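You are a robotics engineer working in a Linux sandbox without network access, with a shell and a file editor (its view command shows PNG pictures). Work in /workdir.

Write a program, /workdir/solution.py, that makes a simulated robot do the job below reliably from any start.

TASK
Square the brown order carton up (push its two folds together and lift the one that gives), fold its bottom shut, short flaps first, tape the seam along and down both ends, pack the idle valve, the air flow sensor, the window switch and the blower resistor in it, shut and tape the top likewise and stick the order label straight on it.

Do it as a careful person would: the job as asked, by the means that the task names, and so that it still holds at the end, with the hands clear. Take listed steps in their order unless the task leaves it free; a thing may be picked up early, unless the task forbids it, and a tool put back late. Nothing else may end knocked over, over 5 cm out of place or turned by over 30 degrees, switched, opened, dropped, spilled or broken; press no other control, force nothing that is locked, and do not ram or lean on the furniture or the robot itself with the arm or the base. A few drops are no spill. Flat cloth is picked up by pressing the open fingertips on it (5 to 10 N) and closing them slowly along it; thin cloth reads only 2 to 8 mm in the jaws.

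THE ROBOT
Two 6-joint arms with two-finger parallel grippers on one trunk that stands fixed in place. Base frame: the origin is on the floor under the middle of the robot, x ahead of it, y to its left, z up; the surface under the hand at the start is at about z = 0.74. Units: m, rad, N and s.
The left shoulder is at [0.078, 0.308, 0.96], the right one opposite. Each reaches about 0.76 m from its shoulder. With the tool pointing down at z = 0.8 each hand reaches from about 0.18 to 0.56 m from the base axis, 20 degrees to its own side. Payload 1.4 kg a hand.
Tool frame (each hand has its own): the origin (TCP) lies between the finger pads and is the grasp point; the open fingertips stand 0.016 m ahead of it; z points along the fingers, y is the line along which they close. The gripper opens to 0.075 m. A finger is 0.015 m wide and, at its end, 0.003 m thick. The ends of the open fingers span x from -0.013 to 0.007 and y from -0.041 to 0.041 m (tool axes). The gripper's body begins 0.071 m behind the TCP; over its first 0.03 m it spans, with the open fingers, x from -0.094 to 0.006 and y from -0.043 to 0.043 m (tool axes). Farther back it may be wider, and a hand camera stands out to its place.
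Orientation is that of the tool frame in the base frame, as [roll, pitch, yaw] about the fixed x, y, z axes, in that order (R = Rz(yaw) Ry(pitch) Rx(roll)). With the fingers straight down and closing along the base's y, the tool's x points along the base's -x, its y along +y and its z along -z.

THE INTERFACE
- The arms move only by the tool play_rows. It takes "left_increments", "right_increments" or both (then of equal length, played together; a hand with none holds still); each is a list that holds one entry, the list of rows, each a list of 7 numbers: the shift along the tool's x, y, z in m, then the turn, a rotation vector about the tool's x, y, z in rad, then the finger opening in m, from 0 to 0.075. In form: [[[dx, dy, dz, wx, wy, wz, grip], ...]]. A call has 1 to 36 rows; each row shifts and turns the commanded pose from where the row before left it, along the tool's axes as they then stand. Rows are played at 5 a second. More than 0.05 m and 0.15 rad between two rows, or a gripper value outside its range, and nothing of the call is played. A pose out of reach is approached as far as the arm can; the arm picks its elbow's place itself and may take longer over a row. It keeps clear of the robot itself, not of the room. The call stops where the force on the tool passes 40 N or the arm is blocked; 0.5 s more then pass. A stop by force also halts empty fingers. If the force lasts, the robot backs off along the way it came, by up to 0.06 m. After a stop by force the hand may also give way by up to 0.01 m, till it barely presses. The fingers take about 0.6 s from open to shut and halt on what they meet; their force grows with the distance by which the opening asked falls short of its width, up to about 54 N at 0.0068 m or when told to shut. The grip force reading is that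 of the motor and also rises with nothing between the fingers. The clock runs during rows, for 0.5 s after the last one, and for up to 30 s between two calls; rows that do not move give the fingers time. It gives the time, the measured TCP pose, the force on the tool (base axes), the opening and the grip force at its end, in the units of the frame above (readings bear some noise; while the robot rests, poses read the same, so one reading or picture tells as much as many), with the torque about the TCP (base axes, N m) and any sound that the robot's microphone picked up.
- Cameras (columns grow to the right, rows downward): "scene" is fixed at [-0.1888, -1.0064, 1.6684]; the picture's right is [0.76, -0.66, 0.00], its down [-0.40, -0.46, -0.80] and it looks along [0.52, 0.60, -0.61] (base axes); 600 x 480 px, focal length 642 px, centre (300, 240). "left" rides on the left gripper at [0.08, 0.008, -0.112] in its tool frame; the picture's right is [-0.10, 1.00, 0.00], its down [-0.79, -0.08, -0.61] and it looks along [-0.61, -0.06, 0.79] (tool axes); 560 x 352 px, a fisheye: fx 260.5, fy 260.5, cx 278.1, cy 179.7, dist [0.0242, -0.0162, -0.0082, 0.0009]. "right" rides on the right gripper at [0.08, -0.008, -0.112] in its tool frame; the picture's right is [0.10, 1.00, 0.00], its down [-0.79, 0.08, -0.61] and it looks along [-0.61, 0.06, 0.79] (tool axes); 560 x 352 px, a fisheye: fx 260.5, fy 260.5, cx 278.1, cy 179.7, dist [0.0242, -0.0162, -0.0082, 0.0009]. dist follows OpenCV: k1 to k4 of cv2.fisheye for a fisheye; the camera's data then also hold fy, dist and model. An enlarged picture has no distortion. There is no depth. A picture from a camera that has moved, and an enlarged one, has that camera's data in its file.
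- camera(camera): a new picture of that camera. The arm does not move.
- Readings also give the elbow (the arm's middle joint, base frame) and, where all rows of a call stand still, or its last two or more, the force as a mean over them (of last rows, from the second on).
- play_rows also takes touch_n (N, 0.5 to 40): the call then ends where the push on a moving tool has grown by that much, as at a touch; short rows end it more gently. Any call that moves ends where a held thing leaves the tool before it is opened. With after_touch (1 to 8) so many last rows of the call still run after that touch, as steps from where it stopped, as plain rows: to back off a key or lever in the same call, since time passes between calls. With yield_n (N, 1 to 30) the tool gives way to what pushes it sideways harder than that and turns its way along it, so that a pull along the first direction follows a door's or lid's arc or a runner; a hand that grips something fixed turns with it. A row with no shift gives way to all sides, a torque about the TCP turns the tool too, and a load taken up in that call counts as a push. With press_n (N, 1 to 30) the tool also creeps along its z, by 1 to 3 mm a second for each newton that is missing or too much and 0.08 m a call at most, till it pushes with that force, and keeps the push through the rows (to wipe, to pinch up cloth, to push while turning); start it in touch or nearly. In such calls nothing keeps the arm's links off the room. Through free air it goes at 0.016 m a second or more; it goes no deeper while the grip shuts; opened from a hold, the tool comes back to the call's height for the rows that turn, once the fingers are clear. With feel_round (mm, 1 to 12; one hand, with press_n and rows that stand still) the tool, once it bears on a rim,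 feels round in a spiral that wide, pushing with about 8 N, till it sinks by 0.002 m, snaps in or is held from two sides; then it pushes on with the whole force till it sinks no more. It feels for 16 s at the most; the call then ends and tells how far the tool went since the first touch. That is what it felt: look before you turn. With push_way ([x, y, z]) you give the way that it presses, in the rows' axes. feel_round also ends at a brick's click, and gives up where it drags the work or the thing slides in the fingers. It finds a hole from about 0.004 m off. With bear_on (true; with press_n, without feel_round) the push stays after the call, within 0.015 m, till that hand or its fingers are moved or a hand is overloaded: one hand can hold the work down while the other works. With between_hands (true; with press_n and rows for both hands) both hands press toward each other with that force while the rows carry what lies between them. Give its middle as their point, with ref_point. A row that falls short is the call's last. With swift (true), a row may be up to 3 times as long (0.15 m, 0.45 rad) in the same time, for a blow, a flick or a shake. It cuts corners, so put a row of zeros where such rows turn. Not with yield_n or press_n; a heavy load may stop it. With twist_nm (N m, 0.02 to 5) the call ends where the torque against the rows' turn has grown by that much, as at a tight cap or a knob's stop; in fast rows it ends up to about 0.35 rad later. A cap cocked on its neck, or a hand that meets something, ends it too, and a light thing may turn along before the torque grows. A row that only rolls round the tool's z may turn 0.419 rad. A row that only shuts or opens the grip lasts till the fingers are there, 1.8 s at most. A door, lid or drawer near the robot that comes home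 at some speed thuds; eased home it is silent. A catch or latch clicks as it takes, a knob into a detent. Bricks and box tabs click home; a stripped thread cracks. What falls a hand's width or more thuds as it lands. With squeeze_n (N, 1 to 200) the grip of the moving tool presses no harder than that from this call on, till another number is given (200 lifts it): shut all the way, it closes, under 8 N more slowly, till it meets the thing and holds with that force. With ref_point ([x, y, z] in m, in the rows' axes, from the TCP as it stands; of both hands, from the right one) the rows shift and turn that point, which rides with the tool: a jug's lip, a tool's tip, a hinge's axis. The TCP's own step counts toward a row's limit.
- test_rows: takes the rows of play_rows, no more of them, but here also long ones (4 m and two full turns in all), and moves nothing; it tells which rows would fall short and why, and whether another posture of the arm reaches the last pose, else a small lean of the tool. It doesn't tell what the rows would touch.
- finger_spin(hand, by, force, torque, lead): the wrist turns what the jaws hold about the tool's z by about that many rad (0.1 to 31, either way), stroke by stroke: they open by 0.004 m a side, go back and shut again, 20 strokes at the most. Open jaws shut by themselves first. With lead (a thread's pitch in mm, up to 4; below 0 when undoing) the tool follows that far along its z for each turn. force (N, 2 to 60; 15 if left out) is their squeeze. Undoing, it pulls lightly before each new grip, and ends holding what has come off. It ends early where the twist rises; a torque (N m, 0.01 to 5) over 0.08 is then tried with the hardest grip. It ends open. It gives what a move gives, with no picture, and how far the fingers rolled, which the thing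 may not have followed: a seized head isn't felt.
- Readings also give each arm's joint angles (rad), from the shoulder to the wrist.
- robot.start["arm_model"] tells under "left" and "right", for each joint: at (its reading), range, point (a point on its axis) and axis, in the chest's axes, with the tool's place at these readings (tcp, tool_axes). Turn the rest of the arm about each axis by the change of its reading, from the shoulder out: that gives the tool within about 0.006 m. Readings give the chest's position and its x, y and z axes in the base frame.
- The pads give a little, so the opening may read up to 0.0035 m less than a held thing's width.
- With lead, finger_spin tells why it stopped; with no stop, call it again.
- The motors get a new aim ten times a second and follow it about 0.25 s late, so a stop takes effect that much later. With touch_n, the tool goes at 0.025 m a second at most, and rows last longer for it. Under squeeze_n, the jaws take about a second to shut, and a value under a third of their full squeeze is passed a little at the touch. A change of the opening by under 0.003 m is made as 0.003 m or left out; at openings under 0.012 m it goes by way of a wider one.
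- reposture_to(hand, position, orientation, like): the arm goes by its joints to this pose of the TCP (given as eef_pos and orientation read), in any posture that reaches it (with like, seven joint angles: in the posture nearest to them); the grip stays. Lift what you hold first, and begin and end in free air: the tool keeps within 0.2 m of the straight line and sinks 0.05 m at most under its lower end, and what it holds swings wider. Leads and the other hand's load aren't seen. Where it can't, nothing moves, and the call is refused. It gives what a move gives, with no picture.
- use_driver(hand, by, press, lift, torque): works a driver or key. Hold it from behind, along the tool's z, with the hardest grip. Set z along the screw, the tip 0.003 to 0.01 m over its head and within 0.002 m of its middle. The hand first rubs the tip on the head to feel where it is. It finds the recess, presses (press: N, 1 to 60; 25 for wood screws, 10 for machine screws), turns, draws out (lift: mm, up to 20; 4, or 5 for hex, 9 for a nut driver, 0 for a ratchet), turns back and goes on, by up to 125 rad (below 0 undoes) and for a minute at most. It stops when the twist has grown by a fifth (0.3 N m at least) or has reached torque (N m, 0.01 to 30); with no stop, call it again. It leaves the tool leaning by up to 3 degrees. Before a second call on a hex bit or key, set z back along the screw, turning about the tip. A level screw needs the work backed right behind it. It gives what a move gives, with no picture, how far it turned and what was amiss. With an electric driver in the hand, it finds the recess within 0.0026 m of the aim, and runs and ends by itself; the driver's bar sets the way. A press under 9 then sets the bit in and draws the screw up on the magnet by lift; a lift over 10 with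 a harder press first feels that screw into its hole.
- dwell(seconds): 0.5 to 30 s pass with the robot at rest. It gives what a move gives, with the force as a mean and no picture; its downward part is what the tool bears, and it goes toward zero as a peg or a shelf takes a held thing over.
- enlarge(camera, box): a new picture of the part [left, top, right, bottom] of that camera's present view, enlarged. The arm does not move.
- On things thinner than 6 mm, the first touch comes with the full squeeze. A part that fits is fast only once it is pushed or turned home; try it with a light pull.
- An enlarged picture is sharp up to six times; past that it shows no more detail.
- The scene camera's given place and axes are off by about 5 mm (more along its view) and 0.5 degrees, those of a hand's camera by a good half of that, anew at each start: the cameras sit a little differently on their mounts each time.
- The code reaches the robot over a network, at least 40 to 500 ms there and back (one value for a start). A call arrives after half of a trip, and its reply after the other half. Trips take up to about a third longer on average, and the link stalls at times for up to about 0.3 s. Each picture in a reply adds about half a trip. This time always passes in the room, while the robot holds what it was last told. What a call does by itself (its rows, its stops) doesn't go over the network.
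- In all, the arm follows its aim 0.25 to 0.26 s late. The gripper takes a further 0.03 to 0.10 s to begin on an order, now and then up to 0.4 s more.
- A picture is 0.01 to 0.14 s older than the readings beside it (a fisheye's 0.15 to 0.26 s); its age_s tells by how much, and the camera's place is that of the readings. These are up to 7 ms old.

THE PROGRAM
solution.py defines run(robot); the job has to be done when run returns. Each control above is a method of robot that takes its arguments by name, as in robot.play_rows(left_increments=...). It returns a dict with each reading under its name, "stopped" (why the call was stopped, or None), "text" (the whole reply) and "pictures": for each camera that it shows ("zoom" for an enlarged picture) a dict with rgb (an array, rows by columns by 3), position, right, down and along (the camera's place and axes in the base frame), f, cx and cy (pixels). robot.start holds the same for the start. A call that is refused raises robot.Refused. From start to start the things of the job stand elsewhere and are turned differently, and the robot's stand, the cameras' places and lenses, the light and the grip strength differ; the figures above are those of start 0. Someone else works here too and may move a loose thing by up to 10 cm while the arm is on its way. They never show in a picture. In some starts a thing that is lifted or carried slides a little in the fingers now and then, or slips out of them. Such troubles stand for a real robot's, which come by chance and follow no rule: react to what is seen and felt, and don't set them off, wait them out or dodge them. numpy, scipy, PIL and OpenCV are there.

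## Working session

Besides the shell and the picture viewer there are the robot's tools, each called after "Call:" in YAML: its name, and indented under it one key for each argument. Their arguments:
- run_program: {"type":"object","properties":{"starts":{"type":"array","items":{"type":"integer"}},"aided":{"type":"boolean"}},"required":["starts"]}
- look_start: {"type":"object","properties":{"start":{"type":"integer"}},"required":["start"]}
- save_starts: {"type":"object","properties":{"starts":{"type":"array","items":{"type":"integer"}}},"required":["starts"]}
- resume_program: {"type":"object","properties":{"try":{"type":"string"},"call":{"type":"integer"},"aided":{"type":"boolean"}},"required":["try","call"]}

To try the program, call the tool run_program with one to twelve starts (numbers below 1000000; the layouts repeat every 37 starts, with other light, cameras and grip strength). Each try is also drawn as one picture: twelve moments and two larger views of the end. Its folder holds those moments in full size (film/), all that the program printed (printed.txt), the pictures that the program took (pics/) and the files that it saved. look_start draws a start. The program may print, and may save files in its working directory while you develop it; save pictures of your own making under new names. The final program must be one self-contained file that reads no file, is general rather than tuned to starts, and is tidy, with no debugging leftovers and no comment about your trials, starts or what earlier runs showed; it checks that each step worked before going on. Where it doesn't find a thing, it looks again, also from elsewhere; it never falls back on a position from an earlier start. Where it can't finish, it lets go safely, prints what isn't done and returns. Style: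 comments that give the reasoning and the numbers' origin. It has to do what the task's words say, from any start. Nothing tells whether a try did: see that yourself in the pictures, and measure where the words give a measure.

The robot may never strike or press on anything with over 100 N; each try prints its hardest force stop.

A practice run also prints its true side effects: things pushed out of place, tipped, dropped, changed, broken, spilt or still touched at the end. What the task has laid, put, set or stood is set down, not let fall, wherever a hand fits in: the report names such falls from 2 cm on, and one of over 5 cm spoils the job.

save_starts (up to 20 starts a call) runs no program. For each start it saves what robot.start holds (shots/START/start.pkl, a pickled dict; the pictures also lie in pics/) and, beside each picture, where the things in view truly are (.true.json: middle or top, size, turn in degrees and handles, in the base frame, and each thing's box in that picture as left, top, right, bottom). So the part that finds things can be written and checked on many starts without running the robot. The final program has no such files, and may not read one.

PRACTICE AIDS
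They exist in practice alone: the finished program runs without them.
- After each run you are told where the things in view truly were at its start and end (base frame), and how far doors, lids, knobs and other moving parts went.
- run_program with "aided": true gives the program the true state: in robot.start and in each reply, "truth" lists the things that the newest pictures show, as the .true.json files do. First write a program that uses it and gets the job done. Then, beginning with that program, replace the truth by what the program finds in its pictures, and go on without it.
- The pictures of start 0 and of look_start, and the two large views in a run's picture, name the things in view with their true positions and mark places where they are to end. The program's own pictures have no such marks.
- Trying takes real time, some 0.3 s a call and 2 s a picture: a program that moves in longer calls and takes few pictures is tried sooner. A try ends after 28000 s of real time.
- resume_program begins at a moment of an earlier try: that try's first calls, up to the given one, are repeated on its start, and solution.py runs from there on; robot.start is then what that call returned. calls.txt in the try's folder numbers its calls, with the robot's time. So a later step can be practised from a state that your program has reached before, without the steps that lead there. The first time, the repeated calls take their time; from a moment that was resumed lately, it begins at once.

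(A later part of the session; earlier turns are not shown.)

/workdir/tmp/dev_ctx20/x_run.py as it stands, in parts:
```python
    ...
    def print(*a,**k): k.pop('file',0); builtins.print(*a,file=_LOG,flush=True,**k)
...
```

Call:
run_program:
  starts: [154,155,157,164]
  aided: true

```text
start 154: the program did not end by itself; ended at 1178 s after 489 calls; force stops 0; side effects: wj carton back bottom is still touched; wj tape gun is still touched; picture: runs/113_start154/film.png
truly, at the start (base frame, m): brown order carton middle [0.443, -0.277, 0.734], turned -103.0 degrees; idle valve middle [0.449, 0.055, 0.75], turned 87.0 degrees; brown order carton inside top [0.4, -0.267, 0.82], turned -103.0 degrees; air flow sensor middle [0.316, -0.053, 0.745], turned 9.0 degrees; window switch middle [0.369, 0.13, 0.747], turned 67.0 degrees; blower resistor middle [0.35, 0.021, 0.747], turned 171.0 degrees; order label middle [0.566, -0.017, 0.807], turned -127.0 degrees; brown order carton front bottom flap middle [0.352, -0.256, 0.734], turned to 0.0 degrees (shut 90.0, open 0.0); brown order carton left bottom flap middle [0.363, -0.222, 0.741], turned to 0.0 degrees (shut 90.0, open 0.0); brown order carton back bottom flap middle [0.314, -0.421, 0.743], turned to 0.0 degrees (shut 90.0, open 0.0); brown order carton right bottom flap middle [0.31, -0.457, 0.737], turned to -0.0 degrees (shut 90.0, open 0.0); brown order carton left wall middle [0.451, -0.242, 0.741], turned to 2.0 degrees (shut 90.0, open 0.0); brown order carton back wall middle [0.405, -0.442, 0.743], turned to 178.0 degrees (shut 90.0, open 0.0); brown order carton right wall middle [0.397, -0.477, 0.737], turned to 2.0 degrees (shut 90.0, open 0.0); brown order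 carton left top flap middle [0.538, -0.262, 0.741], turned to 0.0 degrees (shut 90.0, open 0.0); brown order carton front top flap middle [0.534, -0.298, 0.734], turned to 0.0 degrees (shut 90.0, open 0.0)
truly, at the end (base frame, m): brown order carton middle [0.349, -0.373, 0.868], turned -50.0 degrees; idle valve middle [0.449, 0.055, 0.75], turned 87.0 degrees; brown order carton inside top [0.416, -0.318, 0.913], turned -50.0 degrees; air flow sensor middle [0.316, -0.053, 0.745], turned 9.0 degrees; window switch middle [0.369, 0.13, 0.747], turned 67.0 degrees; blower resistor middle [0.35, 0.021, 0.747], turned 171.0 degrees; order label middle [0.566, -0.017, 0.807], turned -127.0 degrees; brown order carton left bottom flap middle [0.366, -0.261, 0.915], turned to 90.0 degrees (shut 90.0, open 0.0); red tape gun middle [0.275, -0.154, 1.024], turned -52.0 degrees; brown order carton left wall middle [0.34, -0.227, 0.868], turned to 87.8 degrees (shut 90.0, open 0.0); brown order carton back bottom flap middle [0.454, -0.295, 0.919], turned to 90.3 degrees (shut 90.0, open 0.0); brown order carton back wall middle [0.487, -0.267, 0.868], turned to 92.2 degrees (shut 90.0, open 0.0); brown order carton front bottom flap middle [0.382, -0.346, 0.918], turned to 90.2 degrees (shut 90.0, open 0.0); brown order carton left top flap middle [0.341, -0.227, 0.778], turned to 1.1 degrees (shut 90.0, open 0.0); brown order carton back top flap middle [0.486, -0.268, 0.775], turned to 1.8 degrees (shut 90.0, open 0.0); brown order carton right bottom flap middle [0.47, -0.38, 0.913], turned to 92.3 degrees (shut 90.0, open 0.0)
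truly, parts that move: brown order carton front bottom flap turns from 90 (shut) to 0 (open) degrees: 0 at the start, -2.2 to 90.6 on the way, 90.2 at the end; brown order carton left bottom flap turns from 90 (shut) to 0 (open) degrees: 0 at the start, 0 to 116.9 on the way, 90 at the end; brown order carton back bottom flap turns from 90 (shut) to 0 (open) degrees: 0 at the start, -7.6 to 90.3 on the way, 90.3 at the end; brown order carton right bottom flap turns from 90 (shut) to 0 (open) degrees: -0 at the start, -1.2 to 156.6 on the way, 92.3 at the end; brown order carton left wall turns from 90 (shut) to 0 (open) degrees: 2 at the start, 2 to 135 on the way, 87.8 at the end; brown order carton back wall turns from 90 (shut) to 0 (open) degrees: 178 at the start, 45 to 178 on the way, 92.2 at the end; brown order carton right wall turns from 90 (shut) to 0 (open) degrees: 2 at the start, 2 to 135 on the way, 87.8 at the end; brown order carton left top flap turns from 90 (shut) to 0 (open) degrees: 0 at the start, 0 to 1.2 on the way, 1.1 at the end

start 155: the program ran to its end; ended at 713 s after 317 calls; force stops 0; side effects: none; picture: runs/113_start155/film.png
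truly, at the start (base frame, m): brown order carton middle [0.531, -0.285, 0.735], turned -94.0 degrees; idle valve middle [0.547, 0.054, 0.751], turned 69.0 degrees; brown order carton inside top [0.487, -0.282, 0.821], turned -94.0 degrees; air flow sensor middle [0.49, -0.086, 0.746], turned -179.0 degrees; window switch middle [0.432, 0.034, 0.748], turned 156.0 degrees; blower resistor middle [0.586, -0.106, 0.748], turned -73.0 degrees; order label middle [0.75, -0.051, 0.808], turned -101.0 degrees; brown order carton left bottom flap middle [0.444, -0.243, 0.741], turned to 0.0 degrees (shut 90.0, open 0.0); brown order carton front bottom flap middle [0.438, -0.278, 0.735], turned to 0.0 degrees (shut 90.0, open 0.0); brown order carton left wall middle [0.534, -0.25, 0.741], turned to 2.0 degrees (shut 90.0, open 0.0); brown order carton back bottom flap middle [0.425, -0.447, 0.744], turned to 0.0 degrees (shut 90.0, open 0.0); brown order carton left top flap middle [0.624, -0.256, 0.741], turned to 0.0 degrees (shut 90.0, open 0.0)
truly, at the end (base frame, m): brown order carton middle [0.464, -0.266, 0.869], turned -36.0 degrees; idle valve middle [0.547, 0.054, 0.751], turned 69.0 degrees; brown order carton inside top [0.515, -0.196, 0.914], turned -36.0 degrees; air flow sensor middle [0.471, 0.125, 0.746], turned -177.0 degrees; window switch middle [0.432, 0.034, 0.748], turned 156.0 degrees; blower resistor middle [0.459, -0.507, 0.748], turned -21.0 degrees; order label middle [0.75, -0.051, 0.808], turned -101.0 degrees; brown order carton front bottom flap middle [0.489, -0.231, 0.92], turned to 90.2 degrees (shut 90.0, open 0.0); brown order carton left bottom flap middle [0.451, -0.15, 0.916], turned to 90.0 degrees (shut 90.0, open 0.0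); brown order carton right bottom flap middle [0.579, -0.242, 0.916], turned to 90.0 degrees (shut 90.0, open 0.0)
truly, parts that move: brown order carton left bottom flap turns from 90 (shut) to 0 (open) degrees: 0 at the start, 0 to 123.6 on the way, 90 at the end; brown order carton front bottom flap turns from 90 (shut) to 0 (open) degrees: 0 at the start, -2.6 to 90.3 on the way, 90.2 at the end; brown order carton left wall turns from 90 (shut) to 0 (open) degrees: 2 at the start, 2 to 135 on the way, 89.8 at the end; brown order carton back bottom flap turns from 90 (shut) to 0 (open) degrees: 0 at the start, -8.6 to 90.3 on the way, 90.2 at the end; brown order carton left top flap turns from 90 (shut) to 0 (open) degrees: 0 at the start, 0 to 0 on the way, 0 at the end; brown order carton back wall turns from 90 (shut) to 0 (open) degrees: 178 at the start, 45 to 178 on the way, 90.2 at the end; brown order carton back top flap turns from 90 (shut) to 0 (open) degrees: 0 at the start, -2.7 to 4.3 on the way, 1.8 at the end; brown order carton front top flap turns from 90 (shut) to 0 (open) degrees: 0 at the start, -0.5 to 16.4 on the way, 3.6 at the end
DONE 6

start 157: the program ran to its end; ended at 804 s after 378 calls; force stops 0; side effects: none; picture: runs/113_start157/film.png
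truly, at the start (base frame, m): idle valve middle [0.454, 0.135, 0.753], turned -101.0 degrees; brown order carton inside top [0.495, -0.045, 0.823], turned -119.0 degrees; air flow sensor middle [0.344, 0.07, 0.748], turned -163.0 degrees; window switch middle [0.444, 0.298, 0.75], turned -78.0 degrees; blower resistor middle [0.337, 0.301, 0.75], turned 7.0 degrees; order label middle [0.582, 0.2, 0.81], turned -95.0 degrees; brown order carton back bottom flap middle [0.37, -0.17, 0.747], turned to 0.0 degrees (shut 90.0, open 0.0); brown order carton right bottom flap middle [0.356, -0.203, 0.74], turned to -0.0 degrees (shut 90.0, open 0.0); brown order carton front bottom flap middle [0.452, -0.022, 0.737], turned to 0.0 degrees (shut 90.0, open 0.0); label feeder middle [0.608, 0.197, 0.772], turned -95.0 degrees; brown order carton left bottom flap middle [0.472, 0.007, 0.744], turned to 0.0 degrees (shut 90.0, open 0.0); brown order carton back wall middle [0.452, -0.216, 0.747], turned to 178.0 degrees (shut 90.0, open 0.0); brown order carton right wall middle [0.435, -0.247, 0.74], turned to 2.0 degrees (shut 90.0, open 0.0); brown order carton left wall middle [0.551, -0.036, 0.744], turned to 2.0 degrees (shut 90.0, open 0.0); brown order carton back top flap middle [0.534, -0.261, 0.747], turned to 0.0 degrees (shut 90.0, open 0.0); brown order carton right top flap middle [0.514, -0.29, 0.74], turned to -0.0 degrees (shut 90.0, open 0.0)
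truly, at the end (base frame, m): brown order carton middle [0.531, -0.117, 0.871], turned 137.0 degrees; idle valve middle [0.454, 0.135, 0.753], turned -101.0 degrees; brown order carton inside top [0.472, -0.18, 0.916], turned 137.0 degrees; air flow sensor middle [0.344, 0.07, 0.748], turned -163.0 degrees; window switch middle [0.444, 0.298, 0.75], turned -78.0 degrees; blower resistor middle [0.337, 0.301, 0.75], turned 7.0 degrees; order label middle [0.582, 0.2, 0.81], turned -95.0 degrees; brown order carton back bottom flap middle [0.44, -0.21, 0.922], turned to 90.2 degrees (shut 90.0, open 0.0); brown order carton back wall middle [0.411, -0.241, 0.871], turned to 90.7 degrees (shut 90.0, open 0.0); brown order carton left bottom flap middle [0.528, -0.233, 0.917], turned to 91.1 degrees (shut 90.0, open 0.0); brown order carton right bottom flap middle [0.413, -0.125, 0.918], turned to 90.0 degrees (shut 90.0, open 0.0); brown order carton left wall middle [0.559, -0.263, 0.871], turned to 89.3 degrees (shut 90.0, open 0.0); brown order carton back top flap middle [0.411, -0.241, 0.778], turned to 0.5 degrees (shut 90.0, open 0.0); brown order carton front bottom flap middle [0.502, -0.148, 0.922], turned to 90.3 degrees (shut 90.0, open 0.0)
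truly, parts that move: brown order carton back bottom flap turns from 90 (shut) to 0 (open) degrees: 0 at the start, -9.3 to 90.4 on the way, 90.2 at the end; brown order carton right bottom flap turns from 90 (shut) to 0 (open) degrees: -0 at the start, -0 to 118.8 on the way, 90 at the end; brown order carton front bottom flap turns from 90 (shut) to 0 (open) degrees: 0 at the start, 0 to 90.3 on the way, 90.3 at the end; brown order carton left bottom flap turns from 90 (shut) to 0 (open) degrees: 0 at the start, -1.4 to 156.2 on the way, 91.1 at the end; brown order carton back wall turns from 90 (shut) to 0 (open) degrees: 178 at the start, 45 to 178 on the way, 90.7 at the end; brown order carton right wall turns from 90 (shut) to 0 (open) degrees: 2 at the start, 2 to 135 on the way, 89.3 at the end; brown order carton left wall turns from 90 (shut) to 0 (open) degrees: 2 at the start, 2 to 135 on the way, 89.3 at the end; brown order carton back top flap turns from 90 (shut) to 0 (open) degrees: 0 at the start, -1 to 7 on the way, 0.5 at the end
DONE 6

start 164: the program ran to its end; ended at 781 s after 351 calls; force stops 0; side effects: none; picture: runs/113_start164/film.png
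truly, at the start (base frame, m): brown order carton middle [0.387, -0.341, 0.737], turned -78.0 degrees; idle valve middle [0.437, 0.013, 0.753], turned -79.0 degrees; brown order carton inside top [0.344, -0.35, 0.823], turned -78.0 degrees; air flow sensor middle [0.565, -0.149, 0.748], turned 157.0 degrees; window switch middle [0.388, -0.113, 0.75], turned -176.0 degrees; blower resistor middle [0.615, -0.049, 0.75], turned -12.0 degrees; order label middle [0.696, -0.187, 0.81], turned -105.0 degrees; brown order carton left wall middle [0.38, -0.306, 0.744], turned to 2.0 degrees (shut 90.0, open 0.0); brown order carton left bottom flap middle [0.292, -0.326, 0.744], turned to 0.0 degrees (shut 90.0, open 0.0); brown order carton front bottom flap middle [0.296, -0.361, 0.737], turned to 0.0 degrees (shut 90.0, open 0.0); brown order carton left top flap middle [0.468, -0.287, 0.744], turned to 0.0 degrees (shut 90.0, open 0.0); brown order carton front top flap middle [0.479, -0.32, 0.737], turned to 0.0 degrees (shut 90.0, open 0.0); brown order carton back wall middle [0.424, -0.507, 0.747], turned to 178.0 degrees (shut 90.0, open 0.0); brown order carton back bottom flap middle [0.332, -0.527, 0.747], turned to 0.0 degrees (shut 90.0, open 0.0); brown order carton back top flap middle [0.515, -0.486, 0.747], turned to 0.0 degrees (shut 90.0, open 0.0); label feeder middle [0.721, -0.194, 0.772], turned -105.0 degrees
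truly, at the end (base frame, m): brown order carton middle [0.383, -0.335, 0.871], turned -40.0 degrees; idle valve middle [0.437, 0.013, 0.753], turned -79.0 degrees; brown order carton inside top [0.439, -0.269, 0.916], turned -40.0 degrees; air flow sensor middle [0.565, -0.149, 0.748], turned 157.0 degrees; window switch middle [0.405, -0.497, 0.75], turned 180.0 degrees; blower resistor middle [0.615, -0.049, 0.75], turned -12.0 degrees; order label middle [0.696, -0.187, 0.81], turned -105.0 degrees; brown order carton front bottom flap middle [0.411, -0.302, 0.922], turned to 90.2 degrees (shut 90.0, open 0.0); brown order carton left bottom flap middle [0.379, -0.218, 0.918], turned to 90.0 degrees (shut 90.0, open 0.0); brown order carton back bottom flap middle [0.467, -0.235, 0.922], turned to 90.2 degrees (shut 90.0, open 0.0); brown order carton left wall middle [0.346, -0.19, 0.871], turned to 89.8 degrees (shut 90.0, open 0.0); brown order carton front top flap middle [0.384, -0.334, 0.778], turned to 1.4 degrees (shut 90.0, open 0.0); brown order carton back wall middle [0.495, -0.202, 0.871], turned to 90.2 degrees (shut 90.0, open 0.0); brown order carton left top flap middle [0.346, -0.19, 0.782], turned to 0.0 degrees (shut 90.0, open 0.0)
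truly, parts that move: brown order carton left wall turns from 90 (shut) to 0 (open) degrees: 2 at the start, 2 to 135 on the way, 89.8 at the end; brown order carton left bottom flap turns from 90 (shut) to 0 (open) degrees: 0 at the start, 0 to 120 on the way, 90 at the end; brown order carton front bottom flap turns from 90 (shut) to 0 (open) degrees: 0 at the start, -2.5 to 90.4 on the way, 90.2 at the end; brown order carton left top flap turns from 90 (shut) to 0 (open) degrees: 0 at the start, 0 to 0.1 on the way, 0 at the end; brown order carton front top flap turns from 90 (shut) to 0 (open) degrees: 0 at the start, 0 to 6.6 on the way, 1.4 at the end; brown order carton back wall turns from 90 (shut) to 0 (open) degrees: 178 at the start, 45 to 178 on the way, 90.2 at the end; brown order carton back bottom flap turns from 90 (shut) to 0 (open) degrees: 0 at the start, -16.6 to 90.3 on the way, 90.2 at the end; brown order carton back top flap turns from 90 (shut) to 0 (open) degrees: 0 at the start, -1.9 to 4 on the way, 1.7 at the end
DONE 6
```

```bash
cd /workdir; for s in 154 164; do sed -n '/== 3/,/== 4/p' runs/113_start$s/log.txt | cut -c1-170 | head -40; done; sed -n '/== 5/,$p' runs/113_start154/log.txt | cut -c1-400 | head -90
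```

```text
== 3 standing it up [89] t=216
workplace right[1.8] [(54, 64, -34)]
workplace right[1.8] [(54, 64, -34)]
  work cost inf
workplace right[1.8] [(54, 64, -34)]
carry_towards right[   0.52 1015.   1000.  ] [(-23, -76, 16), (4, -30, -107)]
   r pinch 0.0031 err [4. 2. 8.] [-1. -0. -3.]
   r over 0.0029 err [ 1. -2.  2.] [-6. -2. -3.]
  seen [104] t=264 match 0.941 [ 0.411 -0.27   0.867] yaw -50.4 shear -5.0 moved [-9.  5.] | true lw=86 [-15.  14.   8.] 2.6
  work cost 2.3
workplace right[1.44] [(54, 64, -34)]
SAVED s4 after call 104 t=264
== 4 folding the bottom [104] t=264
== 3 standing it up [76] t=186
workplace right[1.71] [(64, 54, -22)]
workplace right[4.98] [(53, 64, -34)]
lay_ready right[4.4] [(22, 1, -29)]
  parts [81] 0.391 -0.109 y3 m0.88 | 0.388 -0.111 y4 m0.00
gap 0.0395
   r down 0.0395 err [-4.  3. -2.] [ 0. -1.  2.]
workplace right[2.94] [(54, 64, -33)]
  work cost inf
workplace right[2.94] [(54, 64, -33)]
carry_towards left[   3.48 1045.   1000.  ] [(76, 10, 44), (70, -4, -11)]
   >> [94] stopped in row 23 (left hand): the arm was blocked (arm near the other arm); the commanded pose is now the measured one
  246 s: stopped in row 23 (left hand): the arm was blocked (arm near the other arm); the commanded pose is now the measured one
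   >> [97] left hand out of reach, approached as far as the arm can: row 1 (row 1: the arm would meet the other arm; short by 0.007 m and 0.017 rad)
   >> [97] the right upper arm leant on something, up to 8 N
   >> [97] stopped in row 2 (left hand): the arm was blocked (hand on the other arm); the commanded pose is now the measured one
  seen [107] t=266 match 0.987 [ 0.386 -0.297  0.814] yaw -80.2 shear 3.3 moved [-1. -0.] | true lw=94 [  2.   1. -12.] 0.3
  rivals [(21692, 0.0, 0, 0, 0.0), (19339, 0.0, 0, 0, 0.0)]
  work cost inf
workplace right[2.95] [(54, 64, -33)]
carry_towards left[   3.44 1045.   1000.  ] [(76, 10, 44), (70, -4, -11)]
   >> [108] stopped in row 36 (left hand): the arm was blocked (arm near the other arm); the commanded pose is now the measured one
  280 s: stopped in row 36 (left hand): the arm was blocked (arm near the other arm); the commanded pose is now the measured one
   >> [111] the right upper arm leant on something, up to 5 N
   >> [112] left hand out of reach, approached as far as the arm can: row 1 (row 1: the arm would meet the other arm; short by 0.028 m and 0.017 rad)
  seen [120] t=299 match 0.987 [ 0.387 -0.299  0.814] yaw -79.9 shear 2.4 moved [ 1. -2.] | true lw=93 [  3.   0. -11.] 0.7
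  rivals [(21777, 0.0, 0, 0, 0.0), (19271, 0.0, 0, 0, 0.0)]
  work cost inf
workplace right[2.95] [(54, 64, -33)]
carry_towards right[   3.62 1045.   1000.  ] [(17, -56, -53), (0, -41, -108)]
   t=322.6 lw=86  box [ 0.411 -0.304  0.824] yaw -88.4 z [ 1.    0.03 -0.  ]
  325 s: the right jaws have not got the thing (gap 0.0000 m)
  seen [140] t=344 match 0.986 [ 0.412 -0.3    0.814] yaw -86.6 shear -2.7 moved [25. -1.] | true lw=86 [  1.   4. -10.] 1.8
  rivals [(21353, 0.0, 0, 0, 0.0), (18003, -0.0, 0, 0, 0.0)]
  work cost inf
workplace right[2.93] [(54, 64, -33)]
carry_towards left[   1.48 1030.   1000.  ] [(80, 3, 61), (70, -1, -8)]
   l pinch 0.0034 err [ 4. -4. 11.] [ 0.  0. -3.]
   l over 0.0028 err [5. 2. 1.] [0. 1. 1.]
  seen [156] t=383 match 0.973 [ 0.439 -0.252  0.862] yaw -46.0 shear -6.0 moved [-1. -2.] | true lw=83 [ 6.  3. -9.] 2.5
== 5 taping the bottom [171] t=450
  work cost 10.0
workplace right[1.49] [(54, 64, -34)]
shove right[   0.   1038.11 1008.46] [(12, 22, 75)]
  shove from [ 0.394 -0.298] -51 to [ 0.418 -0.28 ] -51 goal [ 0.42  -0.275] -50
  seen [180] t=479 match 0.967 [ 0.416 -0.283  0.867] yaw -51.3 shear 0.0 moved [-2. -3.] | true bbf=50 fbf=46 lbf=88 rbf=93 ftf=3 lw=89 [ 2. 22. -2.] 2.1
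  work cost 1.8
workplace right[1.44] [(54, 64, -34)]
  gun [187] match 0.98 [ 0.298 -0.782  0.76 ] 1 [22. 11. -1.] 3.5
SAVED ready0 after call 187 t=498
hold_flaps right[0] [(35, 62, -1)]
   r across err [ -4.  -2. -11.] [ 1. -1. 17.]
   l hold err [-11.   2. -19.] [ 1. -1. 18.]
   l alone err [-10.   2. -19.] [ 0.  1. 19.]
  seen [199] t=528 match 0.975 [ 0.4   -0.299  0.867] yaw -49.4 shear 0.0 moved [-16. -17.] | true fbf=75 rbf=93 ftf=16 lw=90 [ 0. 17. -0.] 4.3
  rivals [(17434, -0.0, -2994, 0, -0.99)]
  handle 0.53 1106.784
  [206] gap 0.0218 roller [ 431. -316. -120.] F [ 0.  1. -6.] 
  in hand 0.69 [ 2.   1.5 -3. ]
   >> [216] heard: rip
  [217] gap 0.0218 roller [130.   5. -32.] F [12. -1. -2.] TRUE h-5 c-0 r6 fbf=46
  [219] gap 0.0218 roller [121.   2.  -9.] F [12. -1. -3.] TRUE h-7 c-3 r2 fbf=46
   >> [220] heard: rip
  [224] gap 0.0218 roller [104.  -1.  11.] F [ 4. -0.  5.] TRUE h-5 c0 r8 fbf=46
  [226] gap 0.0218 roller [34. -2. 11.] F [4. 0. 5.] TRUE h-13 c-7 r2 fbf=42
   >> [227] heard: snap
  585 s: the tape has not taken
MISSED the tape has not taken
   r down 0.0218 err [ 1. -4.  1.] [-1. -0. -0.]
  gun [245] match 0.94 [ 0.3   -0.787  0.76 ] 1 [23. 10. -1.] 4.5
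  seen [248] t=638 match 0.928 [ 0.392 -0.294  0.867] yaw -53.0 shear 0.0 moved [-2. -2.] | true bbf=53 fbf=41 lbf=88 rbf=92 ftf=6 lw=89 [-0. 20. -1.] 2.6
  rivals [(14833, -0.0, -1608, -491, -0.81), (15029, -0.0, -1585, -479, -0.81)]
  638 s: the seam is not taped yet
  work cost 8.0
workplace right[1.5] [(54, 64, -34)]
shove right[   0.   1041.46 1007.13] [(13, 21, 77)]
  shove from [ 0.392 -0.294] -53 to [ 0.416 -0.275] -49 goal [ 0.42  -0.275] -50
  seen [257] t=663 match 0.957 [ 0.419 -0.283  0.867] yaw -45.9 shear 0.0 moved [ 3. -8.] | true bbf=53 fbf=41 lbf=88 rbf=92 ftf=5 lw=89 [ 0. 20. -2.] 2.3
  work cost 2.6
workplace right[1.46] [(54, 64, -34)]
  gun [264] match 0.97 [ 0.3   -0.786  0.76 ] 1 [23. 11. -1.] 3.9
SAVED ready0_264 after call 264 t=682
hold_flaps right[0] [(35, 62, -2)]
   r across err [ -3.  -1. -11.] [ 2.  0. 14.]
   l hold err [-10.   5. -20.] [-0.  0. 20.]
   l alone err [ -5.   7. -21.] [-0. -0. 18.]
  seen [277] t=712 match 0.965 [ 0.422 -0.284  0.867] yaw -48.3 shear 0.0 moved [ 3. -1.] | true fbf=46 rbf=92 btf=7 ftf=9 lw=90 [10. 23. -1.] -0.5
  rivals [(20663, -0.0, -2304, 0, -0.99)]
  handle 0.51 1131.1768
  [287] gap 0.0218 roller [ 425. -349. -125.] F [ 0. -0. -7.] 
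  in hand 0.71 [ 0.   1.5 -9. ]
   >> [297] heard: rip
  [298] gap 0.0218 roller [124.   4. -36.] F [10. -1. -3.] TRUE h0 c4 r8 fbf=46
   >> [299] heard: rip
  [300] gap 0.0218 roller [121.   0. -12.] F [11.  0. -3.] TRUE h2 c5 r9 fbf=46
  [305] gap 0.0218 roller [103.  -0.  10.] F [ 4. -0.  3.] TRUE h3 c6 r10 fbf=46
  [307] gap 0.0218 roller [39. -2. 10.] F [ 3. -0.  3.] TRUE h1 c4 r8 fbf=46
   >> [308] heard: snap
  777 s: the tape has not taken
MISSED the tape has not taken
   r down 0.0218 err [-1. -4.  6.] [-0.  2. -2.]
  gun [328] match 0.94 [ 0.299 -0.791  0.76 ] 3 [24. 10. -1.] 3.9
  seen [331] t=833 match 0.933 [ 0.392 -0.293  0.867] yaw -47.8 shear 0.0 moved [-23. -16.] | true bbf=53 fbf=43 rbf=92 ftf=6 lw=88 [ 0. 20. -1.] 2.9
  rivals [(15523, 0.0, -1652, -493, -0.81), (15792, 0.0, -1658, -489, -0.82)]
  833 s: the seam is not taped yet
  work cost 11.3
workplace right[1.5] [(54, 64, -34)]
shove right[   0.   1038.67 1009.91] [(10, 23, 70)]
  shove from [ 0.392 -0.293] -48 to [ 0.415 -0.274] -52 goal [ 0.42  -0.275] -50
  seen [340] t=860 match 0.952 [ 0.412 -0.273  0.867] yaw -53.6 shear 0.0 moved [-3.  0.] | true bbf=53 fbf=43 rbf=92 ftf=5 lw=88 [-2. 21. -2.] 2.9
  work cost 1.0
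  gun [347] match 0.97 [ 0.298 -0.79   0.76 ] 2 [23. 11. -1.] 2.7
SAVED ready0_347 after call 347 t=875
hold_flaps right[0] [(35, 62, -1)]
   r across err [ -4.   0. -13.] [ 0. -0. 12.]
   l hold err [-15.  20. -19.] [-5.  4. 21.]
   l alone err [-13.  22. -19.] [-3.  4. 21.]
  seen [361] t=909 match 0.985 [ 0.403 -0.282  0.867] yaw -52.6 shear 0.0 moved [-10.  -9.] | true fbf=46 rbf=92 ftf=12 lw=88 [-1. 19. -1.] 4.0
  rivals [(18558, -0.0, -3103, 0, -0.99)]
  handle 0.54 1101.3794
  [370] gap 0.0218 roller [ 462. -312. -121.] F [ 2. -1. -7.] 
  in hand 0.48 [ 11.    1.5 -13. ]
  939 s: the tape gun has slid in the jaws
MISSED the tape gun has slid in the jaws
   r down 0.0218 err [ 3. -5. 19.] [ 0.  1. -0.]
  gun [393] match 0.95 [ 0.31  -0.797  0.76 ] 4 [25. 11. -1.] 3.9
  seen [396] t=992 match 0.951 [ 0.413 -0.292  0.867] yaw -53.8 shear 0.0 moved [  5. -13.] | true bbf=53 fbf=46 rbf=92 ftf=5 lw=88 [ 0. 22. -2.] 3.2
  rivals [(15094, -0.0, -1573, -558, -0.83), (15450, -0.0, -1579, -558, -0.84)]
  992 s: the seam is not taped yet
  work cost 1.5
```

```bash
cd /workdir && cat > tmp/ta.py <<'EOF'
import glob,re,numpy as np,sys
rows=[]
for d in sorted(sum((glob.glob('runs/%d_start*'%n) for n in (105,106,110,113)),[])):
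    t=open(d+'/log.txt').read()
    for part in re.split(r'(?=SAVED ready)',t)[1:]:
        name=part.split()[1]; ok='SAVED s6' in part or 'SAVED s10' in part
        if name.startswith('ready0') and 'SAVED s6' in part: part=part[:part.index('SAVED s6')]
        elif 'SAVED s10' in part: part=part[:part.index('SAVED s10')]
        m=re.search(r'l alone err \[(.*?)\].*?\n.*?match ([\d.]+).*?yaw (\S+) .*?moved \[(.*?)\] \| true (.*?)\[',part,re.S)
        if not m: 
            if not ok: print(d[5:],name,'no hold',re.findall(r'MISSED (.*)',part)[:1])
            continue
        mv=np.array(m[4].split(),float); yaw=np.radians(float(m[3])); lat=mv@[-np.sin(yaw),np.cos(yaw)]
        heard=''.join(w[0] for l in re.findall(r'heard: (.*)',part) for w in re.findall('rip|snap',l))
        rows.append((name[5],lat,ok))
        if not ok or abs(lat)>15: print(d[5:],name,'OK' if ok else 'bad','lat %.0f'%lat,'err',m[1],m[5],re.sub(r'r+',lambda x:str(len(x[0])),heard),re.findall(r'MISSED (.{0,45})',part)[:1],re.findall(r'in hand (.*)',part)[:1])
for k in '04':
    l=np.array([r[1] for r in rows if r[0]==k]); print(k,len(l),np.percentile(l,(0,10,50,90,100)).round(),np.mean([r[2] for r in rows if r[0]==k]))
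EOF
python3 tmp/ta.py | cut -c1-200
```

```text
105_start124 ready0 bad lat 24 err -31. -64.  38. bbf=46 fbf=48 lbf=92 rbf=87 lw=90   ['the long flaps do not shut'] []
105_start125 ready0 OK lat -18 err  -7.  -3. -12. ftf=5 lw=88  17s [] ['0.73 [ 0.   0.5 -6. ]']
105_start125 ready4 OK lat -22 err -12.   0. -12. btf=90 ftf=90 ltf=90 rtf=90 lw=89  14s [] ['0.71 [  1.   1. -13.]']
105_start126 ready0 bad lat -9 err  0. -6. -1. ftf=5 lw=88  13s [] ['0.98 [3. 1. 1.]']
105_start127 ready4 bad lat 8 err  0. -1. -4. btf=90 ftf=90 ltf=90 rtf=90 lw=90  2s ['the tape has not taken'] ['0.79 [ 4.  0. -9.]']
105_start127 ready4_663 OK lat -17 err  0. -1. -4. btf=90 ftf=90 ltf=90 rtf=90 lw=90  15s [] ['0.90 [3. 0. 1.]']
105_start128 ready0 OK lat -20 err  0. -0. -7. ftf=3 lw=89  14s [] ['0.94 [  1.    0.5 -10. ]']
105_start129 ready0 OK lat -20 err  4.  1. -6. rbf=92 ftf=6 lw=88  15s [] ['0.70 [-1.  1. -5.]']
105_start130 ready4 bad lat -7 err -14.  13.  -6. btf=90 ftf=90 ltf=90 rtf=96 lw=89  13s1s [] ['0.88 [0. 1. 0.]']
105_start133 ready0 bad lat 0 err -7.  2. -5. bbf=80 fbf=80 ftf=-3 lw=91  2s ['the tape has not taken'] ['1.05 [ 1.  1. -7.]']
105_start134 ready0 OK lat -15 err -4.  1. -8. rbf=95 ftf=5 lw=90  14s [] ['0.92 [ -2.    1.5 -10. ]']
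105_start135 ready0 bad lat 11 err -7. -2. -4. rbf=93 ftf=4 lw=88  12s [] ['0.85 [-3.  0.  0.]']
106_start125 ready0 bad lat -16 err  -7.  -4. -12. ftf=6 lw=88  12s [] ['0.65 [ 2.   0.5 -1. ]']
106_start125 ready4 no hold ['stopped in row 8 (left hand): the force on the tool passed its limit at 43 N (the readings are from after the stop); the commanded pose is now the measured one']
106_start125 ready4_784 bad lat -18 err -13.  13. -12. btf=90 ftf=90 ltf=90 rtf=90 lw=89  12s1s [] ['0.86 [-2.   1.5 -3. ]']
106_start125 ready4_869 bad lat -1 err -15.  15. -13. btf=90 ftf=90 ltf=90 rtf=90 lw=89  13s ['the left arm is blocked on its way'] ['0.76 [ 2.  1. -1.]']
106_start131 ready4 bad lat -12 err -7.  7. -7. btf=90 ftf=90 ltf=90 rtf=91 lw=89  12s [] ['0.70 [  4.   1. -10.]']
106_start137 ready4 OK lat -18 err -11.   4.  -2. btf=90 ftf=90 ltf=90 rtf=93 lw=91  14s [] ['0.96 [-3.  0.  0.]']
106_start138 ready4 OK lat -18 err -3.  7. -5. btf=90 ftf=90 ltf=90 rtf=91 lw=90  14s [] ['0.82 [-1.  1. -9.]']
106_start142 ready0 bad lat -8 err -4. 11. -8. rbf=92 lw=89  5s ['the tape has not taken'] ['0.85 [  8.   -0.5 -14. ]']
106_start142 ready0_355 bad lat 12 err -13.  19.  -7. rbf=92 lw=88  2s ['the tape has not taken'] ['0.85 [  8.  -1. -13.]']
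106_start142 ready0_426 bad lat 12 err -8. 12. -9. rbf=92 lw=88  1s ['the tape has not taken'] ['0.99 [ 4.  -0.5 -8. ]']
106_start142 ready4 bad lat -10 err -9. 11. -4. btf=90 ftf=90 ltf=90 rtf=90 lw=91   ['stopped in row 5 (right hand): the held thing'] []
106_start143 ready0 OK lat -19 err  -3.  -0. -10. ftf=4 lw=88  15s [] ['0.79 [ 0.  1. -5.]']
106_start143 ready4 bad lat -18 err -10.  14. -11. btf=90 ftf=90 ltf=90 rtf=90 lw=89  12s [] ['0.83 [ 2.  1. -6.]']
106_start143 ready4_662 bad lat 1 err -11.  15. -10. btf=90 ftf=90 ltf=90 rtf=90 lw=89  13s1s ['the left arm is blocked on its way'] ['0.81 [ 2.   0.5 -5. ]']
106_start144 ready0 OK lat -17 err -1. -3. -6. rbf=93 lw=90  15s [] ['0.80 [ 1.  0. -2.]']
110_start125 ready4 OK lat -16 err -10.  10. -13. btf=90 ftf=89 ltf=90 rtf=90 lw=90  14s [] ['0.78 [0. 0. 0.]']
110_start143 ready0 OK lat -24 err  -7.  -4. -12. lw=89  14s [] ['0.77 [ 1.  1. -7.]']
110_start143 ready4 OK lat -20 err -12.  12. -10. btf=90 ftf=90 ltf=90 rtf=90 lw=89  14s [] ['0.84 [ 2.   1.5 -7. ]']
110_start146 ready0 OK lat -16 err -9.  5. -4. rbf=92 ftf=4 lw=90  14s [] ['0.77 [ 1.  -0.5 -2. ]']
110_start147 ready0 bad lat -18 err -3. -2. -6. ftf=3 lw=88   ['stopped in row 5 (right hand): the held thing'] []
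110_start149 ready0 bad lat -6 err -11.   7.  -5. rbf=92 ftf=14 lw=89  12s [] ['0.82 [ 0.  1. -5.]']
110_start149 ready0_304 bad lat 4 err -13.  12.  -6. lw=89   ['stopped in row 6 (right hand): the held thing'] []
110_start149 ready0_385 bad lat -0 err -13.   8. -10. ftf=6 lw=89  5s ['the tape has not taken'] ['0.71 [ 6.  1. -8.]']
110_start149 ready4 bad lat 2 err -16.  10. -30. btf=115 ftf=116 rtf=-40 lw=89  3s ['the tape has not taken'] ['0.87 [ 1.  1. -4.]']
110_start149 ready4_1133 bad lat 1 err -13.  11. -23. btf=129 ftf=126 rtf=-41 lw=89  3s ['the tape has not taken'] ['0.90 [1.  0.5 0. ]']
110_start149 ready4_1219 bad lat 2 err -11.  13. -32. btf=132 ftf=128 ltf=-9 rtf=-41 lw=89  5s1s ['the tape has not taken'] ['0.83 [ 0.   1.5 -5. ]']
110_start149 ready4_1305 bad lat -1 err -15.   9. -30. btf=133 ftf=128 ltf=-5 rtf=-41 lw=89  1s ['the tape has not taken'] ['0.85 [ 2.   0.5 -1. ]']
110_start149 ready4_1376 bad lat 1 err -22.  28. -39. btf=133 ftf=132 ltf=-6 rtf=-38 lw=89  4s ['the tape has not taken'] ['0.88 [ 0.  1. -3.]']
110_start149 ready4_1474 bad lat -1 err -16.  11. -27. btf=133 ftf=132 ltf=-3 rtf=-61 lw=89   ['stopped in row 4 (left hand): the force on th'] ['0.89 [1. 1. 1.]']
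110_start149 ready4_1538 bad lat -1 err -16.  27. -42. btf=133 ftf=132 ltf=-3 rtf=-61 lw=89   ['the right arm cannot reach'] []
110_start149 ready4_1581 bad lat 1 err -11.  17. -32. btf=134 ftf=132 ltf=-3 rtf=-60 lw=89  7s ['the tape has not taken'] ['0.90 [ 0.  1. -3.]']
110_start149 ready4_1678 bad lat 1 err -15.  13. -26. btf=135 ftf=132 ltf=-4 rtf=-81 lw=89  3s1s ['the tape has not taken'] ['0.86 [ 1.  1. -2.]']
110_start149 ready4_1788 bad lat -6 err -34.  39. -46. btf=136 ftf=134 ltf=-25 rtf=-81 lw=89  1s3s ['the tape has not taken'] ['0.82 [ 2.  1. -3.]']
110_start151 ready0 bad lat -7 err  4. -3. -3. rbf=92 ftf=9 lw=90  8s ['the tape has not taken'] ['0.86 [ 2.   0.5 -2. ]']
110_start151 ready4 bad lat -7 err -8. 11. -5. btf=90 ftf=90 ltf=90 rtf=91 lw=90  3s1s ['the tape has not taken'] ['0.93 [-3.   0.5  1. ]']
113_start154 ready0 bad lat -23 err -10.   2. -19. fbf=75 rbf=93 ftf=16 lw=90  2s ['the tape has not taken'] ['0.69 [ 2.   1.5 -3. ]']
113_start154 ready0_264 bad lat 2 err  -5.   7. -21. fbf=46 rbf=92 btf=7 ftf=9 lw=90  2s ['the tape has not taken'] ['0.71 [ 0.   1.5 -9. ]']
113_start154 ready0_347 bad lat -13 err -13.  22. -19. fbf=46 rbf=92 ftf=12 lw=88   ['the tape gun has slid in the jaws'] ['0.48 [ 11.    1.5 -13. ]']
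113_start154 ready0_425 bad lat -19 err -17.  17. -20. fbf=81 rbf=92 ftf=15 lw=88  14s [] ['0.68 [ 1.   1.5 -4. ]']
113_start157 ready0 bad lat -4 err -8. 11. -7. btf=7 lw=89  13s [] ['0.89 [-1.  0. -5.]']
0 57 [-24. -18.  -8.   8.  24.] 0.6842105263157895
4 46 [-22. -18.  -6.   2.   8.] 0.5869565217391305
```

```bash
cd /workdir && wc -l dev/m_*.py && cat dev/m_carry.py
```

```text
   208 dev/m_arm.py
    72 dev/m_body.py
   173 dev/m_carry.py
    63 dev/m_carton.py
   202 dev/m_erect.py
   119 dev/m_eyes.py
   233 dev/m_find.py
   177 dev/m_fold.py
    45 dev/m_job.py
   188 dev/m_kin.py
   162 dev/m_label.py
   191 dev/m_pack.py
   232 dev/m_plan.py
   141 dev/m_shove.py
   340 dev/m_tape.py
    45 dev/m_things.py
   139 dev/m_view.py
  2730 total

# ------------------------------------------------------------------ carrying and turning the carton

class Carrying(Folding):

    def places(self, yaws):
        """Frames in which the carton would stand on the table, and the room round each."""
        frames = all_standing(np.arange(0.3, 0.63, 0.02), np.arange(-0.5, 0.2, 0.025), yaws, self.table + self.carton.height)
        room = self.room_round(frames, hull(self.carton.height))
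        return frames[room > 0.02], room[room > 0.02]

    def carried(self, place):
        """The carton's frames on its way to a place, in sixths, its lowest corner 0.03 over the table."""
        middle, points = pose(-WALL / 2 * Z), hull(self.carton.height).corners()
        frames = [between(self.carton.frame @ middle, place @ middle, t) @ inv(middle) for t in np.linspace(0, 1, 7)]
        return np.array([pose((self.table + 0.03 - at(frame, points)[:, 2].min()) * Z) @ frame for frame in frames] + [place])

    def pinches(self):
        """The best holds on the middle of a long flap, where a lift does not shear the carton. Of a lying carton
        it is the upper one; the jaws may meet it up to 45 degrees too steep, for they tip the carton up anyway.
        The flap then stays bent by a quarter of that, so each hold is given with it bent and with it straight."""
        carton, found = self.carton, []
        lying = carton.frame[2, 2] < 0.5
        holds = grid((-0.025, 0, 0.025), range(-70, 71, 10), (1, -1))
        for side, edge, sixths in product(SIDES, SIDES, range(4 if lying else 1)):
            if carton.crease(edge)[2, 3] > self.table + 0.05:
                meets = astride(holds, carton, edge, 0, -15 * sixths, FLAP - BITE)
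                grips = np.stack([astride(holds, carton, edge, bend, bend, FLAP - BITE) for bend in (-4 * sixths, 0)], 1)
                boxes = self.boxes("carton") + carton.boxes(**{edge: 180})
                costs = np.maximum(*(self.strain(side, pose(back * carton.frame[:3, 2]) @ meets, boxes, opening=0.045, alone=True)[1]
                                     for back in (0, 0.04)))
                costs += 10 * np.abs(holds[:, 0]) + (holds[:, 1] / 100) ** 2 + 0.1 * sixths ** 2
                found += [(costs[k], side, sixths, meets[k], inv(carton.frame) @ grips[k]) for k in np.argsort(costs)[:20]]
        if not found:
            raise Failed("no flap of the carton can be taken")
        return [pinch for pinch in found if pinch[0] < min(pinch[0] for pinch in found) + 2]

    def plan_carry(self, goal):
        """The hold and the way that bring the carton nearest to the goal."""
        carton, yaw = self.carton, heading(self.carton.frame[:3, 0])
        goal = goal @ pose(R=rot(Z, 180 * (goal[:3, 0] @ carton.frame[:3, 0] < 0)))
        places = np.concatenate([[goal], self.places(yaw + np.arange(-60, 61, 20))[0]])
        shortfall, plans = remoteness(places, goal), []
        shortfall = 8 * shortfall + (shortfall > 0.005)
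        for cost, side, sixths, meet, (grip, straight) in self.pinches():
            room = inverse(side, pose(0.05 * Z) @ places @ grip)[1]
            for k in np.argsort(shortfall + over(0.2 - room, 0.12)).take([0, 1, 5, 25, 125], mode="clip"):
                frames = self.carried(places[k])[sixths:]
                worst = self.strain(side, frames @ grip, self.boxes("carton"), opening=0, alone=True)[1].max()
                cramped = over(0.025 - self.room_round(frames[1:], hull(carton.height), 1).min(), 0.015)
                plans.append((cost + worst + cramped + shortfall[k], side, meet, grip, straight, frames))
        return min(plans, key=lambda plan: plan[0])

    def carry_towards(self, goal):
        """Take the carton by a long flap, stand it up if it lies, and carry it as near to the goal as one hold allows."""
        carton = self.carton
        cost, side, meet, grip, straight, frames = self.plan_carry(goal)
        arm, askew = self.arm[side], apart(meet, carton.frame @ straight)[1]
        note(self, side, [meet, frames[-1] @ grip], [cost, 1000 + np.degrees(askew), 1000 + remoteness(frames[-1], goal)])
        self.make_room(side)
        self.go(side, pose(0.04 * carton.frame[:3, 2]) @ meet, 0.045)
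        self.settle(side, within=0.003)
        self.line({side: meet}, pace=0.012)
        # Jaws that meet the flap askew bend it up as they shut, so they rise meanwhile.
        gap = 2 * CARD + BITE * np.tan(askew)
        self.set_grip(side, gap, 2, squeeze_n=30)
        self.line({side: pose((FLAP - BITE) * np.sin(askew) * Z) @ meet}, pace=0.005, grip={side: (gap, 0)})
        self.grasp(side, (CARD / 4, 3 * CARD), 30)
        trace(self, side, 'pinch %.4f' % arm.gap)
        arm.weight = CARTON_WEIGHT
        try:
            self.line({side: list(frames[:-1] @ grip)}, pace=0.018)
            trace(self, side, 'over %.4f' % arm.gap)
            self.line({side: [frames[-1] @ grip, frames[-1] @ straight]}, pace=0.008)
        finally:
            carton.frame = arm.tool @ inv(grip)
        arm.empty()
        self.set_grip(side, 0.04)
        self.line({side: pose(0.045 * Z) @ arm.aim})
        self.expect(Carton(frames[-1] @ pose(R=rot(Z, 180 * (frames[-1][:3, 0] @ goal[:3, 0] < 0))), carton.height, carton.shear, carton.folded))
        self.face(side, self.carton.corners(), 0.38)              # from right above a flap its outline tells little

    def move_towards(self, goal):
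        """It is shoved if it is too heavy to hang by a flap, or has no standing one within reach."""
        if self.packed or self.carton.folded[RIGHT] or self.carton.frame[2, 2] > 0.5 and self.pinches()[0][0] > 15:
            return self.shove_carton(goal)
        try:
            self.carry_towards(goal)
            self.find_carton(shear=5)
        except Missed as trouble:
            self.report(trouble)
            self.find_fallen()

    def find_fallen(self):
        """It lies, or stands with the end up by which it was held."""
        likeliest, rival, _ = [carton for carton in self.carton.resting(self.table) if carton.frame[2, 2] > -0.5]
        self.expect(likeliest)
        self.let_go()
        self.find_carton([rival], shear=5)

    def plan_turn(self, frame, pivot, goal):
        """Where the fingertips go on the short walls, the moves that they make together, and the cost."""
        start, end, axis = at(frame, pivot), at(goal, pivot), frame[:3, 0]
        reach = np.hypot(SHORT / 2 + CARD + abs(pivot[1]), self.carton.height + pivot[2])
        moves = [pose(), pose((*end[:2], self.table + reach + 0.015) - start), pose(end - start)]
        tips, costs = {}, []
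        for side in SIDES:
            outward = axis * np.sign(axis[1] * FOOT[side][1])
            spot = start + (LONG / 2 + CARD) * outward
            R = attitudes(side, spot, range(-30, 81, 10), range(-70, 71, 10))
            R = R[rise(R, outward) > 8]
            # The carton swings round, so the hand keeps behind the whole plane of its wall.
            balls = hand_balls(0)[6:]
            R = R[(((balls[:, :3] - TIP) @ np.swapaxes(R, 1, 2)) @ outward - balls[:, 3]).min(1) > 0.008]
            off, liking = pose(0.025 * outward), over(25 - rise(R, outward), 25) + slippery(R, outward)
            tips[side], cost = self.easiest(side, poking(spot, R, outward), moves + [off, moves[-1] @ off], self.boxes("carton"),
                                            liking, opening=0, alone=True)
            costs.append(cost)
        return tips, moves, max(costs)

    def quarter_turn(self, pivot, goal):
        """Two fingertips take the carton by its short walls, off its balance, and lift: it swings round under them."""
        carton, axis = self.carton, self.carton.frame[:3, 0]
        tips, moves, cost = self.plan_turn(carton.frame, pivot, goal)
        outward = {side: axis * np.sign(axis[1] * FOOT[side][1]) for side in SIDES}
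        note(self, RIGHT, [tips[RIGHT]], [cost])
        self.go_both({side: pose(0.025 * outward[side]) @ tips[side] for side in SIDES})
        self.settle(*SIDES)
        self.line(tips, pace=0.005)
        self.stay(SIDES, 4, push={side: -10 * outward[side] for side in SIDES})       # the joints' give takes 3 N of it
        for arm in self.arm.values():
            arm.weight, arm.weight_at = CARTON_WEIGHT / 2, TIP
        self.line({side: moves[1] @ tips[side] for side in SIDES}, pace=0.006, rest=5)
        trace(self, LEFT, 'up'); trace(self, RIGHT, 'up'); TRACE and box_true(self)
        # Fingertips that have lost the carton spring together by 0.04 and more; then they keep above it.
        end = moves[1 if length(self.arm[LEFT].tip - self.arm[RIGHT].tip) < LONG - 0.015 else 2]
        self.line({side: end @ tips[side] for side in SIDES}, pace=0.006)
        for arm in self.arm.values():
            arm.weight = 0
        self.stay(SIDES, 6, push=dict.fromkeys(SIDES, 0 * Z))
        self.line({side: pose(0.025 * outward[side]) @ end @ tips[side] for side in SIDES}, pace=0.012)
        self.expect(Carton(goal, carton.height, carton.shear, carton.folded))

    def onto_side(self, frame):
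        """The pivot, level with the balance of the carton, that lays it on a long wall in its place, and how it then lies."""
        height = self.carton.height
        return (0, -0.06, -0.064), frame @ pose((0, height / 2, SHORT / 2 + CARD - height), rot(X, -90))

    def turning_cost(self, frame):
        room = self.room_round(frame[None], hull(self.carton.height))[0]
        return self.plan_turn(frame, *self.onto_side(frame))[2] + over(0.06 - room, 0.04) + over(frame[0, 3] - FARTHEST, 0.06)

    def turn_upright(self):
        """The taped bottom makes the carton stiff enough to be held between two fingertips. First it is shoved
        round until its ends face the two hands."""
        for attempt in range(12):
            before, frame, height = self.carton, self.carton.frame, self.carton.height
            if frame[2, 2] < -0.5:
                return self.expect(Carton(frame @ pose(-WALL * Z, rot(X, 180)), WALL + CARD / 2))
            if frame[2, 2] > 0.5:
                places, room = self.places(range(-95, -69, 5))
                places = places[np.argsort(over(0.08 - room, 0.04) + over(places[:, 0, 3] - FARTHEST, 0.04) + 8 * remoteness(places, frame))[:60:5]]
                goal = self.better_place(frame, places, self.turning_cost, 0.2 * 1.5 ** attempt)
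                if goal is not None:
                    self.shove_carton(goal)
                    continue
                save(self, 'shoved')
                self.quarter_turn(*self.onto_side(frame))
            else:
                way = np.sign(frame[2, 1])
                self.quarter_turn((0, 0, 0.012 - WALL), frame @ pose((0, -way * (SHORT + CARD) / 2, -height / 2), rot(X, 90 * way)))
            self.find_carton([before] + [carton for carton in self.carton.resting(self.table)[1:] if carton.frame[2, 2] < -0.5])
        raise Failed("the carton cannot be turned over")
```

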